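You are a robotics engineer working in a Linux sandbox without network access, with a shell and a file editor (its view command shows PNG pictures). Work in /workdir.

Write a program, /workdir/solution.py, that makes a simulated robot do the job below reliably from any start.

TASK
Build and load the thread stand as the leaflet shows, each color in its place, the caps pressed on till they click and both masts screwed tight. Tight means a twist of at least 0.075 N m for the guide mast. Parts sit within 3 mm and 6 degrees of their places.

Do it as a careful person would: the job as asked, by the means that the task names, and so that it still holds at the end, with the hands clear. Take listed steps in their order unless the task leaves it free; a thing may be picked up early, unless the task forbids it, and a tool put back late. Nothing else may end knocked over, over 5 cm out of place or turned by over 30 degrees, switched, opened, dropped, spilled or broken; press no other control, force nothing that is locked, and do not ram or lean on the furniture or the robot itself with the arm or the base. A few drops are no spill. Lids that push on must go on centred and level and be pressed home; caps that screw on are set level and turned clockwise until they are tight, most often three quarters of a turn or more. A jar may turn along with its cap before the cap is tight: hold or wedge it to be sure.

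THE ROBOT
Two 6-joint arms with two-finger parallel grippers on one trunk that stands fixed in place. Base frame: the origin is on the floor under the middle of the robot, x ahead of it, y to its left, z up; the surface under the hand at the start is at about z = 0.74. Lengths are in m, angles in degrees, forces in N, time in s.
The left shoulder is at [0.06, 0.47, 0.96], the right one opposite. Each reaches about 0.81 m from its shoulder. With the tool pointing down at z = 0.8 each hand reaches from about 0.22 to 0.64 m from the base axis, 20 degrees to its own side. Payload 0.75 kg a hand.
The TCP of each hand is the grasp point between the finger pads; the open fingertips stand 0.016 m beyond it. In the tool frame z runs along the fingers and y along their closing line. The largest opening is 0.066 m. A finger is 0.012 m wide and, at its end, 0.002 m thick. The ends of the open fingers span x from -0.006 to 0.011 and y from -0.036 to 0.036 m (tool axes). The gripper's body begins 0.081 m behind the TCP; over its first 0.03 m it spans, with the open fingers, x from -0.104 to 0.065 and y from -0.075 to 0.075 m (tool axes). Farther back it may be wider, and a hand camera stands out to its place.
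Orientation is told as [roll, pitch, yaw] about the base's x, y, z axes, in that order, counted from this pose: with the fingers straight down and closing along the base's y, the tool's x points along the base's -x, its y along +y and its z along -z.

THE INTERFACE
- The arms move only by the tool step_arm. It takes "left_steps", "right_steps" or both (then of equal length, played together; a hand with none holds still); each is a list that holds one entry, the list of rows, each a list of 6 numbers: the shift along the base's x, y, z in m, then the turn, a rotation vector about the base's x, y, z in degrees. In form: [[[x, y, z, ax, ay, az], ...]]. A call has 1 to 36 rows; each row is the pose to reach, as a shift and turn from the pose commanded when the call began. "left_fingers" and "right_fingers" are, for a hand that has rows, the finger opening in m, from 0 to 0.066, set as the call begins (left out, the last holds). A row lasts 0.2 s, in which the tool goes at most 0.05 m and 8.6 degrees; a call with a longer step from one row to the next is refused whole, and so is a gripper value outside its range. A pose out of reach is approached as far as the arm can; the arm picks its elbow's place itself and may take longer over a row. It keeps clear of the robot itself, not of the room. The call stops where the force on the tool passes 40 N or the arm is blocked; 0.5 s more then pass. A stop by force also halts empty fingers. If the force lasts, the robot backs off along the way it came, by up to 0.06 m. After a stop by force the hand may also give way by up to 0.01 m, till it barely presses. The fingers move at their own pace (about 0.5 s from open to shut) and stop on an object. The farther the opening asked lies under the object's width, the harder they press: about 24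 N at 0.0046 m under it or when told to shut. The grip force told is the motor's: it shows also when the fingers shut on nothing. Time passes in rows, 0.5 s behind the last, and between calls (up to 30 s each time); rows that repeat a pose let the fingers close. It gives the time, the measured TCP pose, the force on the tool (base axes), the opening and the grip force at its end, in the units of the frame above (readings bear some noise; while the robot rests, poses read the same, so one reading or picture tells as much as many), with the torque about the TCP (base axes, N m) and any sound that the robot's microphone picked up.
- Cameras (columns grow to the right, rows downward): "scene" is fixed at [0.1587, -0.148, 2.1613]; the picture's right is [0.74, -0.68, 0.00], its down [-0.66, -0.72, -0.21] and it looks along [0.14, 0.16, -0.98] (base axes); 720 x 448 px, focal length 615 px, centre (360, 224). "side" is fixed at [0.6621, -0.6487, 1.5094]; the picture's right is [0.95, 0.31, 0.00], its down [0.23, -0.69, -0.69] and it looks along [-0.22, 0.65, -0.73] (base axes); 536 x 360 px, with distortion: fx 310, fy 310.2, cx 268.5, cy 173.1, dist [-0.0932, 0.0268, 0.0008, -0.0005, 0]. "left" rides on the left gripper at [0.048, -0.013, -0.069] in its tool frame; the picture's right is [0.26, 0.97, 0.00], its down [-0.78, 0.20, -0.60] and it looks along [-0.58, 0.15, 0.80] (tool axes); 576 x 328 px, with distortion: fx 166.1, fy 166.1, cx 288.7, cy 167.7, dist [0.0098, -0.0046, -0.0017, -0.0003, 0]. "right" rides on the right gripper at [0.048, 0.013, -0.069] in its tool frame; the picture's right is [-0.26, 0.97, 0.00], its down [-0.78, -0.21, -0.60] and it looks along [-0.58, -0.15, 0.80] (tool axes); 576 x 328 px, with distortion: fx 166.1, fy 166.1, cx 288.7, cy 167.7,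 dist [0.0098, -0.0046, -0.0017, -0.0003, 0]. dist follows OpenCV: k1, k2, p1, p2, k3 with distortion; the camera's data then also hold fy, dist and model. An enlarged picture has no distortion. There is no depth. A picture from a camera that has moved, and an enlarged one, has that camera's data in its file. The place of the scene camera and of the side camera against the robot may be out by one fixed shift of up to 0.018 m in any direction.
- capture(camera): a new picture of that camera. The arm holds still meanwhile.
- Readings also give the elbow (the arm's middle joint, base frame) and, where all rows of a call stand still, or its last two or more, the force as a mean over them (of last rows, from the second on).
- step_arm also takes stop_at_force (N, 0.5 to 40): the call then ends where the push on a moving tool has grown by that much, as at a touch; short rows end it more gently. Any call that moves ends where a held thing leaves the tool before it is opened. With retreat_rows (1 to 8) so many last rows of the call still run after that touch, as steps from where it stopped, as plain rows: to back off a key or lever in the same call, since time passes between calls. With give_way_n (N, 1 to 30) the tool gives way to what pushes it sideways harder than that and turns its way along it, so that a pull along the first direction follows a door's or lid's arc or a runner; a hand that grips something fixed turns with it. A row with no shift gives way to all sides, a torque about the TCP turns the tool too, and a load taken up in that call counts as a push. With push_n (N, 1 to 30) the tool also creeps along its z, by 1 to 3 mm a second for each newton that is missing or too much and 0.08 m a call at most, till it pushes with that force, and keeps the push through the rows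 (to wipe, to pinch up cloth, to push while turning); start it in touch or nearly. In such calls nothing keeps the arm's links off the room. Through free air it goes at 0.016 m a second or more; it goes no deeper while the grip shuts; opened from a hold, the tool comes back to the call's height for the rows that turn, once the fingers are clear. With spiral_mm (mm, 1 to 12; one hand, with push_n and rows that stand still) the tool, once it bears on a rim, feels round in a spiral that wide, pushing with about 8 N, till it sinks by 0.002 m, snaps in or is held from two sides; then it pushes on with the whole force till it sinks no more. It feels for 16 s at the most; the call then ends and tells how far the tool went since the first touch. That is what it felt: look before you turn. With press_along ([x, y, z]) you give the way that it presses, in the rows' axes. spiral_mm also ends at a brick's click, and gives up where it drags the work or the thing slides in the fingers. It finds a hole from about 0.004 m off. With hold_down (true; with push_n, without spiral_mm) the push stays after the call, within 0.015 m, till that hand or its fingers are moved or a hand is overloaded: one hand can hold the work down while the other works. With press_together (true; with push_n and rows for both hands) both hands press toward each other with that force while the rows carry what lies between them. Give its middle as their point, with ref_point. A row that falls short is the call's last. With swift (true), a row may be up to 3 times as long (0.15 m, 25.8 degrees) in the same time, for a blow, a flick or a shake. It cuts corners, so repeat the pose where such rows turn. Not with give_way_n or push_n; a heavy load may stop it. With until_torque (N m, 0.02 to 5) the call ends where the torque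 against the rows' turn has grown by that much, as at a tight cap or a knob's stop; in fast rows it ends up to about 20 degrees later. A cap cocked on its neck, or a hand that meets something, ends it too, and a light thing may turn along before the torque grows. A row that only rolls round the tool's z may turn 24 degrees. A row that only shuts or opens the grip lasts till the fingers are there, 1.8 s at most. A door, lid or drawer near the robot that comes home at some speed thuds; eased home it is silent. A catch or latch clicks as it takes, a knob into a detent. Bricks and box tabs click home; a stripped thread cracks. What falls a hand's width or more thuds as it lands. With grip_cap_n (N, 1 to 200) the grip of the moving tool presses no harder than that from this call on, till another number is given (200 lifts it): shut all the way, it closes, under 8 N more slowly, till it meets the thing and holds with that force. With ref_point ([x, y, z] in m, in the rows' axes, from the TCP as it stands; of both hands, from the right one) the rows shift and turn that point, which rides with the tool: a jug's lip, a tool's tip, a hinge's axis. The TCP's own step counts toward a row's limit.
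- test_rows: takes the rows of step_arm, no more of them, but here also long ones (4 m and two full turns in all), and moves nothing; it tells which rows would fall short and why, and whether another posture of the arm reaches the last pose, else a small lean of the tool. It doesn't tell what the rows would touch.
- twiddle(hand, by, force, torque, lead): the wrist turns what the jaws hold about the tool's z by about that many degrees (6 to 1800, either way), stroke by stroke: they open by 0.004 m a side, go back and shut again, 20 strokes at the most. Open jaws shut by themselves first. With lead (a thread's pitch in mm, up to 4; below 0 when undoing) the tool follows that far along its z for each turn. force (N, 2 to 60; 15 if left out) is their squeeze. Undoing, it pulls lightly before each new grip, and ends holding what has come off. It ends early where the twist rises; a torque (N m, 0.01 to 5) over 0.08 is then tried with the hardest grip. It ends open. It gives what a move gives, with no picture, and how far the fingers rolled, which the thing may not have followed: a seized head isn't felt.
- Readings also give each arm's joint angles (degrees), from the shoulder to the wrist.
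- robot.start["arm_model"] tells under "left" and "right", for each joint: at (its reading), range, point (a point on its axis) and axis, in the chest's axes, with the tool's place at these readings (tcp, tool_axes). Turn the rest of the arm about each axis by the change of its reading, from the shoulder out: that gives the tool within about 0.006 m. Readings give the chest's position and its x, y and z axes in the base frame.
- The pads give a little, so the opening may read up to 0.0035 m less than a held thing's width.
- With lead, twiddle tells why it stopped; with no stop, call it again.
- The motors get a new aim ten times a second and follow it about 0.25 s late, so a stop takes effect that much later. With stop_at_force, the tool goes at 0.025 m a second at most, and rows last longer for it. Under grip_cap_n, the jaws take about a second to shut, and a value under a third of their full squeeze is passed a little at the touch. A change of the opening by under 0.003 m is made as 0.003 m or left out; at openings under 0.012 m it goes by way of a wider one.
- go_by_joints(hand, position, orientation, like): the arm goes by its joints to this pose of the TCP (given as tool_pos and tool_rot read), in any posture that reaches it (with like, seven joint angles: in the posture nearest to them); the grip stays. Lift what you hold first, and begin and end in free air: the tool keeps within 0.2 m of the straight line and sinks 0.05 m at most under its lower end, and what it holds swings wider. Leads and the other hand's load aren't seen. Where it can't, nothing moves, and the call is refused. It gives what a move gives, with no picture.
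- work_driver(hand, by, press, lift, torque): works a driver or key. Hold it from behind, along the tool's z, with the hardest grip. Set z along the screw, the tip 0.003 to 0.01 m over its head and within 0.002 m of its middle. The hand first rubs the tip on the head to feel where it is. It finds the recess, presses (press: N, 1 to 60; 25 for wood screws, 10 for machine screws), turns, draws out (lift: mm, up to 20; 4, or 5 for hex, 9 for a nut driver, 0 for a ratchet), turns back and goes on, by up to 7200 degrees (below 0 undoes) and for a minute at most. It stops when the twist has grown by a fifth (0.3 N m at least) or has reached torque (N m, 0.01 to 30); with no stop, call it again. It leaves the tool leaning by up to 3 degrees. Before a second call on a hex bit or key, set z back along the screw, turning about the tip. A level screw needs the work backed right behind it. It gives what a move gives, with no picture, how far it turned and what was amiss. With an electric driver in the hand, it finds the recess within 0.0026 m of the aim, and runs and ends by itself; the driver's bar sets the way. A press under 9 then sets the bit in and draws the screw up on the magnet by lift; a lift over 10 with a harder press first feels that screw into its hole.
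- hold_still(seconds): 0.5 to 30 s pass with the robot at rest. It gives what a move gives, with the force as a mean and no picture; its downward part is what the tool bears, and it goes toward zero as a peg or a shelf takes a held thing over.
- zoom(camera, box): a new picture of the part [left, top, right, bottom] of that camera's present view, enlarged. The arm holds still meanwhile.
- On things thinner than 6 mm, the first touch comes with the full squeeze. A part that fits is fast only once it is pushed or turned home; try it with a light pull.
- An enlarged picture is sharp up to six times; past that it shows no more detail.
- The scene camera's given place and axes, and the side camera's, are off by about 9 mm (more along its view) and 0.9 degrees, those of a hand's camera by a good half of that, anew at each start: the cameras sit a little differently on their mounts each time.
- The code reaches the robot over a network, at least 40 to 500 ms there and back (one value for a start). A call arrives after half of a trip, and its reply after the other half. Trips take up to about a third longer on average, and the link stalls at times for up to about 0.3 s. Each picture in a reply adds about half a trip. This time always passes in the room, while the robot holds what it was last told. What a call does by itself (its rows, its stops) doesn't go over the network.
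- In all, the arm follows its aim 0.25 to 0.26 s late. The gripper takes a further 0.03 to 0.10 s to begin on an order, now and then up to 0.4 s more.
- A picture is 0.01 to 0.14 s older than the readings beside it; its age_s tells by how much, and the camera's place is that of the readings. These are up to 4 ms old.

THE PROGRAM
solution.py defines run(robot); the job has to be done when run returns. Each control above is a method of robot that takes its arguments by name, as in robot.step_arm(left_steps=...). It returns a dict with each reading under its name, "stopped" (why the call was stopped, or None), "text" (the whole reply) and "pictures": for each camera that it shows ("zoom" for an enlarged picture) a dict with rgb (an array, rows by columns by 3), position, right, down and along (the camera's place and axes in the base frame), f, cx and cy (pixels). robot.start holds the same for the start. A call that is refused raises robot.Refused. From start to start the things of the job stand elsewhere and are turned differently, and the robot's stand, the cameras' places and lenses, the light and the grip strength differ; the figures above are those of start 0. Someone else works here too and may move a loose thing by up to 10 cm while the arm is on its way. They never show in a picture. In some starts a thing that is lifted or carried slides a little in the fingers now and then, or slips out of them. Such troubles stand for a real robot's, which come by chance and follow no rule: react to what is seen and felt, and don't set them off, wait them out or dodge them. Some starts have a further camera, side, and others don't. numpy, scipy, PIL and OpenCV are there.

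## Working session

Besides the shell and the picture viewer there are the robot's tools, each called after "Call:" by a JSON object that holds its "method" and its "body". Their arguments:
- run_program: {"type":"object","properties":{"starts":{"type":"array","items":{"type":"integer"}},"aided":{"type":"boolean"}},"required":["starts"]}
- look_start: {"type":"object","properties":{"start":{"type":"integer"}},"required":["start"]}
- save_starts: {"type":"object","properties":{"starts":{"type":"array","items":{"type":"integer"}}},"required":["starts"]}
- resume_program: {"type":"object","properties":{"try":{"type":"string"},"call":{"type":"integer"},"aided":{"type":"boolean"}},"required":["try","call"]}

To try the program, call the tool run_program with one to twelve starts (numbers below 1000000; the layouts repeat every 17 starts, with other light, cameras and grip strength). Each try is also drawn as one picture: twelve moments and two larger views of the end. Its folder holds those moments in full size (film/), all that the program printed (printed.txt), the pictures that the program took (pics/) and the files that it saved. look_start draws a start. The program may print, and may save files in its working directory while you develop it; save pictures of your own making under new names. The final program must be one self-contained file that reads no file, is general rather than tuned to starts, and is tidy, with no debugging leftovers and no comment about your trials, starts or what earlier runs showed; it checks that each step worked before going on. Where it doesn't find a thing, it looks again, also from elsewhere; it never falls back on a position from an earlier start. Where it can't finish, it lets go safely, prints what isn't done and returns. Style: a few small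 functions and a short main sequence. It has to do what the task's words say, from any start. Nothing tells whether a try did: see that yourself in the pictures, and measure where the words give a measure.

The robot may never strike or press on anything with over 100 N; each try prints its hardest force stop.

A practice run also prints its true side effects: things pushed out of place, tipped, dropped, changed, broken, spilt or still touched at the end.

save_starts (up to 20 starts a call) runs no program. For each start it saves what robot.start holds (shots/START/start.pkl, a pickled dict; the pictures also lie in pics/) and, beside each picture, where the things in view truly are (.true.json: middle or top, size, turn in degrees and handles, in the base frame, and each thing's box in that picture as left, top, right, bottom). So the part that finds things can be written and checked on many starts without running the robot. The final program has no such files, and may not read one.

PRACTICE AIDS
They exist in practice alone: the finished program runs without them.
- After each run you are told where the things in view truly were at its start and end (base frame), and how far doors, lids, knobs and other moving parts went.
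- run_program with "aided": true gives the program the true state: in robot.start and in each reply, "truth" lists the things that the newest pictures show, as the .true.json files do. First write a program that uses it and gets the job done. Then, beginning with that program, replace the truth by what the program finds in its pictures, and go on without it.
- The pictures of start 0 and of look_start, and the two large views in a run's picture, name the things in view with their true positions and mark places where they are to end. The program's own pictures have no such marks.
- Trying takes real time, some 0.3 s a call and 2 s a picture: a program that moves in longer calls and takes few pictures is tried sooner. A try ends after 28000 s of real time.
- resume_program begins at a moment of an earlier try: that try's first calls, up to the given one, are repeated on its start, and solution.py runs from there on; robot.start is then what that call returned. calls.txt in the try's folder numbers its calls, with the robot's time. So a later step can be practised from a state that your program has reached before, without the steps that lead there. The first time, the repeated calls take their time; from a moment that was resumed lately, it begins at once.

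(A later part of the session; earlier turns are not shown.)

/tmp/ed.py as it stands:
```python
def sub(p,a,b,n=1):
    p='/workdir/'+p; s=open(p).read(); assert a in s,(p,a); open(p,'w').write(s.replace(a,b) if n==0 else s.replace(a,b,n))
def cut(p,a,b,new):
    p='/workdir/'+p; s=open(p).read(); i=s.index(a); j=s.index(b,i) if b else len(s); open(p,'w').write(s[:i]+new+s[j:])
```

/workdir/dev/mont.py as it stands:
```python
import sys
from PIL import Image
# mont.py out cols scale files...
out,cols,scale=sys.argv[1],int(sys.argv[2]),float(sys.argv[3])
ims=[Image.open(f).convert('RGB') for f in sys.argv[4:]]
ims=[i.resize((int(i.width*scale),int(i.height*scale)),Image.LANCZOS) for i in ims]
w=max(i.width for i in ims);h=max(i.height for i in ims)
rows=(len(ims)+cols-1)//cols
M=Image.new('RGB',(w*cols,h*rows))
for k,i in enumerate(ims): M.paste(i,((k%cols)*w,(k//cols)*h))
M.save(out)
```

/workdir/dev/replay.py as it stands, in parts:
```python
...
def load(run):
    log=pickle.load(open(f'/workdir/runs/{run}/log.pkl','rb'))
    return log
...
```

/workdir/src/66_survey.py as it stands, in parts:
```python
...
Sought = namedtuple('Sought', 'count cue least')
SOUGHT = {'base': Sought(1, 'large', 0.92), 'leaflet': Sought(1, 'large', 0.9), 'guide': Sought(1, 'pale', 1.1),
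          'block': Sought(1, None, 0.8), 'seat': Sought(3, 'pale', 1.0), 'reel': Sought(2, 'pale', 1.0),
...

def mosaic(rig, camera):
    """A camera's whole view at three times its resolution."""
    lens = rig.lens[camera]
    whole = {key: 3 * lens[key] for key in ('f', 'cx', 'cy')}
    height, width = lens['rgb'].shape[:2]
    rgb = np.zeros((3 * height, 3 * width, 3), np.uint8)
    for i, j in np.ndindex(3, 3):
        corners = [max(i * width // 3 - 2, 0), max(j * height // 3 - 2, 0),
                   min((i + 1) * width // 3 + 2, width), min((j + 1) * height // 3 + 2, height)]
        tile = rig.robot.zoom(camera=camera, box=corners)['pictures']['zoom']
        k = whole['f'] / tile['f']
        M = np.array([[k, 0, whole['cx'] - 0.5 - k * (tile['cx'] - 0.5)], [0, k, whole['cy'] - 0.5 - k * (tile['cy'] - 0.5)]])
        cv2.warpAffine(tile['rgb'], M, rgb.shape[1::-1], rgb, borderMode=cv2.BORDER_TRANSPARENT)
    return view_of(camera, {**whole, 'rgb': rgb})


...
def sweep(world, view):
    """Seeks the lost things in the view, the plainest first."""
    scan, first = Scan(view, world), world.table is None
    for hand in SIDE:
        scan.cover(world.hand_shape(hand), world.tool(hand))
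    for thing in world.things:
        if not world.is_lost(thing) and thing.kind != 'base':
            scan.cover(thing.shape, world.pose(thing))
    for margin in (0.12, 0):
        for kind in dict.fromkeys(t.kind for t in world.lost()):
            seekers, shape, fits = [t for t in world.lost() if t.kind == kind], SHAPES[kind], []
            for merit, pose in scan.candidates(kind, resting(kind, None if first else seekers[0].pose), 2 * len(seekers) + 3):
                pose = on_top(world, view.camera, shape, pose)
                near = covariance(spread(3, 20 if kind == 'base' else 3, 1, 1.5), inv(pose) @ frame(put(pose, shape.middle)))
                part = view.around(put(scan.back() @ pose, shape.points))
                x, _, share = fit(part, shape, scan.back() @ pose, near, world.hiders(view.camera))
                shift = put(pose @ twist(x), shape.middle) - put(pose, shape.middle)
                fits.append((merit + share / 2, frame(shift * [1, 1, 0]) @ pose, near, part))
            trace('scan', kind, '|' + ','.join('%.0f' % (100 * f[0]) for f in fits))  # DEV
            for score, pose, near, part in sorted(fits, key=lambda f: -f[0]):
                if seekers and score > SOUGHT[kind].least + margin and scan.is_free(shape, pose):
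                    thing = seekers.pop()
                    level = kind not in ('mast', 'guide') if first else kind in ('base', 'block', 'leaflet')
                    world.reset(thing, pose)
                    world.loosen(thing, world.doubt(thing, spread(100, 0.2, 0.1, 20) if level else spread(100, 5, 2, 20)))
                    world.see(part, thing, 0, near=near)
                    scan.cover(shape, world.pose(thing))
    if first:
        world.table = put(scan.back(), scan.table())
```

```bash
cd /workdir; cat dev/build.py dev/trace.py dev/sweep_all.py dev/ck.py dev/t_cap.py; cat /tmp/ed.py
```

```text
import sys, glob, re
"build.py [test.py | final]: joins src/*.py into solution.py (and dev/core.py for offline use)"
src = ''.join(open(f).read() for f in sorted(glob.glob('/workdir/src/*.py')))
arg = sys.argv[1] if len(sys.argv) > 1 else None
tr = open('/workdir/dev/trace.py').read()
open('/workdir/dev/core.py', 'w').write(src + tr)
if arg == 'final':
    out = ''.join(l for l in src.splitlines(True) if not l.rstrip().endswith('# DEV')).rstrip() + '\n'
elif arg == 'core':
    sys.exit()
else:
    out = src + tr + (open(arg).read() if arg else '') + '\nrun = spied(run)\n'
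compile(out, 'solution.py', 'exec')
open('/workdir/solution.py', 'w').write(out)
print(len(out.splitlines()), 'lines')

# ---- dev only
import pickle, time, os, sys, traceback
np.set_printoptions(linewidth=220, suppress=True, precision=2)
TR = dict(n=0, calls=0, t0=time.time(), log=[], verbose=1, pics=0)
def fmt(x): return '[' + ' '.join('%.1f' % v for v in x) + ']'
def trace(kind, *a):
    if kind == 'see':
        view, shape, C, x, hiders, share, surprise, item, moved = a
        TR['n'] += 1
        name = getattr(item, 'kind', 'finger').replace(' ', '_')
        uv0 = view.outline(shape, C, hiders, 9)[1]; uv = view.outline(shape, C @ twist(x), hiders, 6)[1]
        print('   see %d #%d %s %s n%d sh %.2f sur %.1f d%s r%s%s' % (TR['n'], TR['calls'], view.camera[0], name, len(uv), share, surprise, fmt(x[:3] / MM), fmt(x[3:] / DEG), ' MOVED %.0f' % moved if moved > 4 else ''))
        if TR.get('draw', 1):
            im = view.rgb.copy()
            for u, col in ((uv0, (255, 0, 0)), (uv, (0, 255, 0))):
                for p in u: cv2.circle(im, tuple(int(c) for c in p * 16), 11, col, -1, cv2.LINE_AA, 4)
            cv2.putText(im, '%d %s %s %.2f' % (TR['n'], view.camera, name, share), (4, 16), 0, .55, (0, 255, 255), 1, cv2.LINE_AA)
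            cv2.imwrite(TR.get('dir', '') + 'see_%04d.jpg' % TR['n'], im[..., ::-1], [cv2.IMWRITE_JPEG_QUALITY, 88])
    elif kind == 'drive':
        hand, slack, err, r = a
        if TR['verbose'] > 1 or r['stopped']:
            print('   drive #%d %s t%.0f slack %s err %s F %s w %.1f %s' % (TR['calls'], hand[0], r['clock'], np.round(slack / DEG, 2), np.round(err / DEG, 2), fmt(r[hand + '_ft_force']), r[hand + '_width'] / MM, r['stopped'] or ''))
    elif kind == 'settle':
        if TR['verbose'] > 1: print('   settle', a[0][0], np.round(a[1], 2), np.round(a[2], 2))
    else:
        print('#%d' % TR['calls'], kind, *a)
class Spy:
    "records every call; pictures are kept as png bytes"
    def __init__(s, robot):
        s.robot, s.start, s.Refused = robot, robot.start, robot.Refused
        TR['log'].append(('start', {}, s.pack(robot.start)))
    def pack(s, r):
        r = dict(r)
        r['pictures'] = {k: {**p, 'rgb': cv2.imencode('.jpg', p['rgb'], [cv2.IMWRITE_JPEG_QUALITY, 97, cv2.IMWRITE_JPEG_SAMPLING_FACTOR, cv2.IMWRITE_JPEG_SAMPLING_FACTOR_444])[1]} for k, p in r.get('pictures', {}).items()}
        return r
    def __getattr__(s, name):
        def f(**k):
            r = getattr(s.robot, name)(**k); TR['calls'] += 1
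            TR['log'].append((name, k, s.pack(r)))
            extra = [l for l in r.get('text', '').splitlines() if not l.startswith(('clock', 'left', 'right', 'chest')) and name != 'zoom']
            if extra: print('#%d TEXT' % TR['calls'], extra)
            if 'truth' in r: TR['truth'] = r['truth']
            return r
        return f
def unpack(r):
    r = dict(r); r['pictures'] = {k: {**p, 'rgb': cv2.imdecode(p['rgb'], 1)} for k, p in r['pictures'].items()}; return r
def spied(main):
    def run(robot):
        out = sys.stdout; sys.stdout = open('trace.txt', 'w', buffering=1)
        try: main(Spy(robot))
        except Exception as e: traceback.print_exc(file=sys.stdout); out.write('EXC %r\n' % e)
        finally:
            sys.stdout = out
            for l in open('trace.txt'):
                if l[0] not in ' #T' or l.startswith('Trying'): print(l[:110].rstrip())
            pickle.dump(TR['log'], open('log.pkl', 'wb')); print('real time %.0f s, cpu %.0f s, calls %d' % (time.time() - TR['t0'], time.process_time(), TR['calls']))
    return run
def checkpoint(rig, name, **extra):
    w = rig.world; ix = lambda c: w.things.index(c) if isinstance(c, Thing) else c
    things = [dict(t.__dict__, shape=None, carrier=ix(t.carrier)) for t in w.things]
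    pickle.dump(dict(world={**w.__dict__, 'things': things}, slack=rig.slack, lens=rig.lens, reading={k: v for k, v in rig.reading.items() if k != 'pictures'}, extra=extra), open('ck_%s.pkl' % name, 'wb'))
    print('CK', name, 'call', TR['calls'])
def restore(robot, path):
    d = pickle.load(open(path, 'rb')); rig = Rig.__new__(Rig); w = World.__new__(World); w.__dict__.update(d['world'])
    ts = [Thing(t['kind'], None, None, None) for t in w.things]
    for t, s in zip(ts, w.things): t.__dict__.update(s, shape=SHAPES[s['kind']], carrier=ts[s['carrier']] if isinstance(s['carrier'], int) else s['carrier'])
    w.things = ts; rig.sounds = ''; rig.world, rig.robot, rig.slack, rig.lens, rig.reading = w, robot, d['slack'], d['lens'], d['reading']
    return rig, d['extra']
"first sweep on every saved mosaic; keeps the state just before the masts are sought"
import sys, glob, os; sys.path.insert(0,'/workdir/dev')
from replay import *
core.TR['draw']=0
import io, contextlib
COUNTS={k:s.count for k,s in SOUGHT.items()}
def first(run):
    log=load(run)
    rig=Rig(Fake(unpack(log[0][2]))); w=rig.world
    for n,a,r in log[1:]:
        if n=='zoom' and a['camera']=='scene': break
        if 'left_tool_pos' in r: rig.take(r)
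    v,C=mosaic_of(log)
    return rig,v
if __name__=='__main__':
    os.makedirs('/tmp/sw',exist_ok=True)
    for run in sys.argv[1:]:
        rig,v=first(run); w=rig.world
        out=io.StringIO(); t0=time.process_time()
        with contextlib.redirect_stdout(out):
            [w.add(k,frame([.5,0,-9])) for k,c in COUNTS.items() for _ in range(c)]; sweep(w,v); lost=w.lost()
        truth=pickle.load(open(f'/workdir/dev/sw_truth/{run}.pkl','rb')) if os.path.exists(f'/workdir/dev/sw_truth/{run}.pkl') else []
        bad=[]
        for k,p,c in truth:
            m=SHAPES[k].middle; uv=v.pixels(put(c,m))
            ok=[t for t in w.all(k) if t not in lost and norm(v.pixels(put(inv(w.camera('scene'))@w.pose(t),m))-uv)<(6 if k!='leaflet' else 40) and w.pose(t)[:3,2]@p[:3,2]>.98 and (k not in('base','block') or w.pose(t)[:3,0]@p[:3,0]>.98)]
            if not ok: bad.append(k)
        sc={}
        for l in out.getvalue().splitlines():
            if 'scan' in l: k,x=l.split('scan ')[1].split(' |'); sc.setdefault(k,sorted(map(int,x.split(',')))[::-1])
        print(run,'lost',[str(t) for t in lost],'bad',bad,'%.0fs'%(time.process_time()-t0),len(w.table),' '.join('%s %d/%d'%(k[:4],x[COUNTS[k]-1],x[COUNTS[k]]) for k,x in sc.items()),flush=True)
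        pickle.dump([(t.kind,w.pose(t),inv(w.camera('scene'))@w.pose(t)) for t in w.things if t not in lost],open(f'/tmp/sw/{run}.pkl','wb'))
        im=v.rgb.copy()
        for t in w.things:
            if t not in lost:
                for p in v.outline(t.shape,inv(w.camera('scene'))@w.pose(t),(),4)[1]: cv2.circle(im,tuple(int(c) for c in p),2,(0,255,0),-1)
        cv2.imwrite(f'/tmp/sw/{run}.jpg',topdown(View('scene',im,v.f,v.centre),w.camera('scene'),px=.002,x=(.9,.2),y=(.7,-.7))[...,::-1])
"ck.py run call [out]: replays a try's own program on its log up to that call (trace numbering) and saves a checkpoint"
import sys, os, glob, pickle, io, contextlib, re, numpy as np, cv2
run, upto = sys.argv[1], int(sys.argv[2])
d = f'/workdir/runs/{run}/'
G = {'__name__': 'sol'}; exec(compile(open(d + 'solution.py').read(), 'solution.py', 'exec'), G)
log = pickle.load(open(d + 'log.pkl', 'rb'))
zooms = sorted(glob.glob(d + 'pics/*_zoom.png'), key=lambda f: int(os.path.basename(f).split('_')[0]))
class Stop(BaseException): pass
class Refused(Exception): pass
class Fake:
    Refused = Refused
    def __init__(s):
        s.start = G['unpack'](log[0][2]); s.i = s.z = s.refused = 0
    def __getattr__(s, name):
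        def f(**k):
            if s.i >= upto: raise Stop
            n, a, r = log[s.i + 1]
            if name == 'go_by_joints' and (n != name or np.abs(np.subtract(a['like'], k['like'])).max() > 0.2):
                s.refused += 1; raise Refused('replay')
            assert n == name, (s.i, n, name)
            s.i += 1; r = G['unpack'](r); G['TR']['calls'] = s.i
            if n == 'zoom':
                if s.z < len(zooms):
                    im = cv2.imread(zooms[s.z])[..., ::-1].copy()
                    if np.abs(im.astype(int) - r['pictures']['zoom']['rgb']).mean() < 3: r['pictures']['zoom']['rgb'] = im
                s.z += 1
            return r
        return f
G['TR']['draw'] = 0
rigs = []; init = G['Rig'].__init__
def hook(self, robot): rigs.append(self); init(self, robot)
G['Rig'].__init__ = hook
os.chdir('/tmp'); fake = Fake()
main = G['run'].__closure__[0].cell_contents
with contextlib.redirect_stdout(open('/tmp/ck_%s_%d.txt' % (run, upto), 'w')):
    try: main(fake)
    except Stop: pass
os.chdir(d); G['checkpoint'](rigs[0], str(upto))
print('resume at call', upto + fake.refused)
def run(robot):
    import glob
    q=np.array(robot.start['right_tool_pos'])
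    best=min(glob.glob('/workdir/runs/033_start*/ck_[0-9]*.pkl'),key=lambda f:norm(np.array(pickle.load(open(f,'rb'))['reading']['right_tool_pos'])-q))
    rig,_=restore(robot,best); world=rig.world; print(best)
    cap=next(t for t in world.all('cap') if t.carrier in SIDE)
    pins=[p for p in world.all('spool pin') if not any(c.carrier is p for c in world.all('cap'))]
    mid=np.mean([world.pose(t)[:3,3] for t in world.all('cap')],0)
    pins.sort(key=lambda p:-norm(world.pose(p)[:3,3]-mid))
    for pin in pins:
        site=Site(pin,(0,0),76,65,3)
        bring(rig,cap if not cap.done else nearest(world,'cap',site),site,click_on)
def sub(p,a,b,n=1):
    p='/workdir/'+p; s=open(p).read(); assert a in s,(p,a); open(p,'w').write(s.replace(a,b) if n==0 else s.replace(a,b,n))
def cut(p,a,b,new):
    p='/workdir/'+p; s=open(p).read(); i=s.index(a); j=s.index(b,i) if b else len(s); open(p,'w').write(s[:i]+new+s[j:])
```

```bash
cd /workdir; python - <<'E'
exec(open('/tmp/ed.py').read())
cut('src/66_survey.py',"SOUGHT = {","\n\n\ndef mosaic","""SOUGHT = {'base': Sought(1, 'large', 0.92), 'leaflet': Sought(1, 'large', 0.9), 'guide': Sought(1, 'pale', 1.05),
          'block': Sought(1, None, 0.8), 'cap': Sought(2, 'orange', 1.0), 'cone': Sought(3, 'odd', 0.92),
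          'seat': Sought(3, 'pale', 0.95), 'reel': Sought(2, 'pale', 0.95), 'mast': Sought(2, 'pale', 0.88),
          'bobbin': Sought(1, 'pale', 1.0), 'cone pin': Sought(0, 'odd', 0.95), 'spool pin': Sought(0, 'odd', 0.95)}""")
sub('src/66_survey.py',"for margin in (0.12, 0):","for margin in (0.24, 0.12, 0):")
E
python dev/build.py core; export OMP_NUM_THREADS=1; time (ls runs | grep "^011\|^012\|^029\|^033" | xargs -n 15 -P 2 python dev/sweep_all.py | sort)
```

```text
011_start17 lost [] bad [] 13s 425 base 126/90 leaf 128/116 guid 142/109 bloc 114/72 cap 137/96 cone 117/92 seat 124/83 reel 120/72 mast 106/79 bobb 135/102
011_start18 lost [] bad [] 14s 469 base 131/82 leaf 143/107 guid 141/101 bloc 100/67 cap 130/92 cone 124/89 seat 123/90 reel 130/53 mast 100/85 bobb 127/81
011_start19 lost [] bad [] 16s 481 base 121/79 leaf 130/102 guid 132/99 bloc 91/61 cap 126/92 cone 106/96 seat 127/87 reel 141/97 mast 97/67 bobb 134/108
011_start20 lost [] bad [] 10s 477 base 122/83 leaf 121/103 guid 133/95 bloc 112/84 cap 128/96 cone 112/106 seat 135/104 reel 132/108 mast 119/92 bobb 144/119
011_start21 lost [] bad [] 13s 460 base 132/82 leaf 141/110 guid 142/109 bloc 112/81 cap 137/97 cone 123/101 seat 134/99 reel 131/81 mast 111/87 bobb 139/89
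011_start22 lost [] bad [] 12s 445 base 123/90 leaf 121/103 guid 137/105 bloc 109/79 cap 135/93 cone 128/100 seat 135/97 reel 122/85 mast 112/84 bobb 133/75
011_start23 lost [] bad [] 17s 426 base 123/82 leaf 112/95 guid 140/109 bloc 109/82 cap 129/96 cone 128/100 seat 135/90 reel 118/78 mast 106/89 bobb 142/98
011_start24 lost [] bad [] 12s 485 base 121/84 leaf 122/106 guid 140/106 bloc 112/83 cap 123/101 cone 128/100 seat 136/99 reel 119/65 mast 100/92 bobb 127/92
011_start25 lost [] bad [] 13s 432 base 131/86 leaf 131/113 guid 141/107 bloc 110/78 cap 129/99 cone 116/88 seat 123/84 reel 122/59 mast 114/74 bobb 137/83
012_start26 lost [] bad [] 14s 373 base 126/77 leaf 133/102 guid 137/110 bloc 115/80 cap 128/102 cone 125/96 seat 123/91 reel 130/69 mast 108/84 bobb 135/83
012_start27 lost [] bad [] 14s 495 base 116/80 leaf 121/101 guid 132/103 bloc 101/67 cap 124/104 cone 116/101 seat 135/109 reel 126/104 mast 104/89 bobb 129/123
012_start28 lost [] bad [] 14s 486 base 130/82 leaf 128/107 guid 137/102 bloc 111/73 cap 137/95 cone 117/92 seat 128/85 reel 114/81 mast 109/84 bobb 139/96
012_start29 lost [] bad ['mast'] 15s 484 base 125/83 leaf 131/106 guid 133/100 bloc 118/72 cap 140/95 cone 111/92 seat 121/92 reel 118/90 mast 108/72 bobb 149/101
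012_start30 lost [] bad ['cone'] 13s 397 base 126/81 leaf 116/101 guid 133/103 bloc 99/71 cap 124/96 cone 130/106 seat 139/99 reel 128/69 mast 114/71 bobb 136/74
012_start31 lost [] bad [] 13s 434 base 131/74 leaf 119/101 guid 144/109 bloc 101/76 cap 131/93 cone 115/96 seat 137/96 reel 125/101 mast 109/105 bobb 127/109
012_start32 lost [] bad [] 14s 453 base 122/74 leaf 125/104 guid 137/109 bloc 106/72 cap 136/92 cone 125/91 seat 131/90 reel 125/73 mast 111/87 bobb 138/91
012_start33 lost [] bad [] 13s 426 base 118/80 leaf 131/99 guid 144/108 bloc 101/75 cap 125/98 cone 119/103 seat 135/91 reel 128/64 mast 110/99 bobb 135/80
029_start34 lost [] bad [] 12s 458 base 128/81 leaf 116/98 guid 130/101 bloc 93/68 cap 122/90 cone 116/101 seat 129/96 reel 133/60 mast 114/83 bobb 132/75
029_start35 lost [] bad [] 15s 453 base 129/78 leaf 131/106 guid 141/108 bloc 101/70 cap 133/93 cone 119/99 seat 123/94 reel 132/60 mast 105/69 bobb 138/81
029_start39 lost [] bad [] 13s 453 base 121/83 leaf 123/102 guid 144/110 bloc 105/75 cap 130/97 cone 127/98 seat 137/92 reel 119/83 mast 111/78 bobb 129/84
029_start41 lost [] bad ['mast'] 12s 535 base 122/83 leaf 129/104 guid 132/103 bloc 107/76 cap 134/104 cone 126/97 seat 134/99 reel 124/73 mast 104/78 bobb 141/99
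033_start45 lost [] bad ['cone'] 11s 438 base 130/83 leaf 122/104 guid 142/111 bloc 125/84 cap 134/104 cone 122/97 seat 133/96 reel 116/81 mast 118/94 bobb 144/144
033_start47 lost [] bad [] 15s 418 base 124/78 leaf 123/101 guid 133/104 bloc 101/72 cap 126/94 cone 132/99 seat 139/92 reel 129/76 mast 108/74 bobb 139/94
033_start48 lost [] bad [] 20s 383 base 113/82 leaf 146/107 guid 133/110 bloc 103/91 cap 130/98 cone 122/98 seat 136/93 reel 130/79 mast 93/93 bobb 141/99
033_start50 lost [] bad [] 13s 422 base 123/79 leaf 120/100 guid 136/103 bloc 95/80 cap 125/90 cone 116/97 seat 139/98 reel 127/97 mast 118/96 bobb 127/117
033_start51 lost [] bad [] 18s 468 base 116/81 leaf 128/109 guid 142/110 bloc 94/64 cap 126/88 cone 114/94 seat 124/85 reel 118/90 mast 103/71 bobb 136/104
033_start55 lost [] bad [] 15s 450 base 126/79 leaf 122/101 guid 136/104 bloc 103/73 cap 126/97 cone 125/96 seat 134/92 reel 121/59 mast 107/75 bobb 131/94
033_start56 lost [] bad [] 14s 486 base 125/82 leaf 123/102 guid 141/105 bloc 110/78 cap 132/96 cone 129/97 seat 137/93 reel 118/78 mast 105/78 bobb 133/100
033_start60 lost [] bad [] 14s 399 base 118/77 leaf 133/106 guid 141/108 bloc 98/72 cap 124/89 cone 116/94 seat 126/90 reel 128/70 mast 108/107 bobb 132/83
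real	3m29.080s
user	6m47.795s
sys	0m2.825s
```

```bash
cd /workdir; python - <<'E'
import pickle,numpy as np
for run,k in (('012_start29','mast'),('012_start30','cone'),('029_start41','mast'),('033_start45','cone'),('033_start48','mast'),('033_start60','mast')):
    a=pickle.load(open(f'/tmp/sw/{run}.pkl','rb')); t=pickle.load(open(f'dev/sw_truth/{run}.pkl','rb'))
    print(run)
    for L in (a,t):
        print('  ',[(np.round(p[:3,3]*1000).tolist(),np.round(p[:3,2],2).tolist()) for kk,p,c in L if kk==k])
E
python dev/mont.py /tmp/m.png 2 1 /tmp/sw/012_start29.jpg /tmp/sw/029_start41.jpg /tmp/sw/012_start30.jpg /tmp/sw/033_start45.jpg /tmp/sw/033_start48.jpg /tmp/sw/033_start60.jpg
```

```text
012_start29
   [([312.0, -489.0, 756.0], [0.35, 0.93, -0.08]), ([668.0, -315.0, 756.0], [-0.03, 1.0, -0.03])]
   [([318.0, -492.0, 757.0], [0.36, 0.93, -0.06]), ([666.0, -315.0, 757.0], [-0.02, 1.0, -0.06])]
012_start30
   [([343.0, 273.0, 740.0], [-0.0, -0.0, 1.0]), ([357.0, -15.0, 740.0], [0.0, 0.0, 1.0]), ([526.0, 368.0, 740.0], [0.0, -0.0, 1.0])]
   [([346.0, 272.0, 740.0], [0.0, -0.0, 1.0]), ([356.0, -14.0, 740.0], [-0.0, 0.0, 1.0]), ([525.0, 369.0, 740.0], [0.0, -0.0, 1.0])]
029_start41
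   [([364.0, -308.0, 758.0], [-0.42, -0.9, -0.06]), ([653.0, -344.0, 757.0], [-0.99, -0.14, -0.07])]
   [([368.0, -307.0, 757.0], [-0.38, -0.92, -0.06]), ([653.0, -344.0, 757.0], [-0.99, -0.13, -0.06])]
033_start45
   [([438.0, 180.0, 740.0], [0.0, -0.0, 1.0]), ([502.0, 289.0, 740.0], [-0.0, -0.0, 1.0]), ([409.0, 356.0, 740.0], [-0.0, -0.0, 1.0])]
   [([421.0, 205.0, 740.0], [0.0, 0.0, 1.0]), ([400.0, 363.0, 740.0], [0.0, -0.0, 1.0]), ([493.0, 296.0, 740.0], [0.0, -0.0, 1.0])]
033_start48
   [([307.0, -431.0, 756.0], [0.99, -0.15, -0.06]), ([466.0, -595.0, 754.0], [1.0, -0.06, -0.06])]
   [([306.0, -432.0, 757.0], [0.99, -0.15, -0.06]), ([465.0, -594.0, 757.0], [1.0, -0.06, -0.06])]
033_start60
   [([492.0, -576.0, 752.0], [0.62, 0.78, -0.05]), ([732.0, -353.0, 757.0], [-1.0, -0.01, -0.04])]
   [([492.0, -574.0, 757.0], [0.62, 0.78, -0.06]), ([732.0, -353.0, 757.0], [-1.0, -0.02, -0.06])]
```

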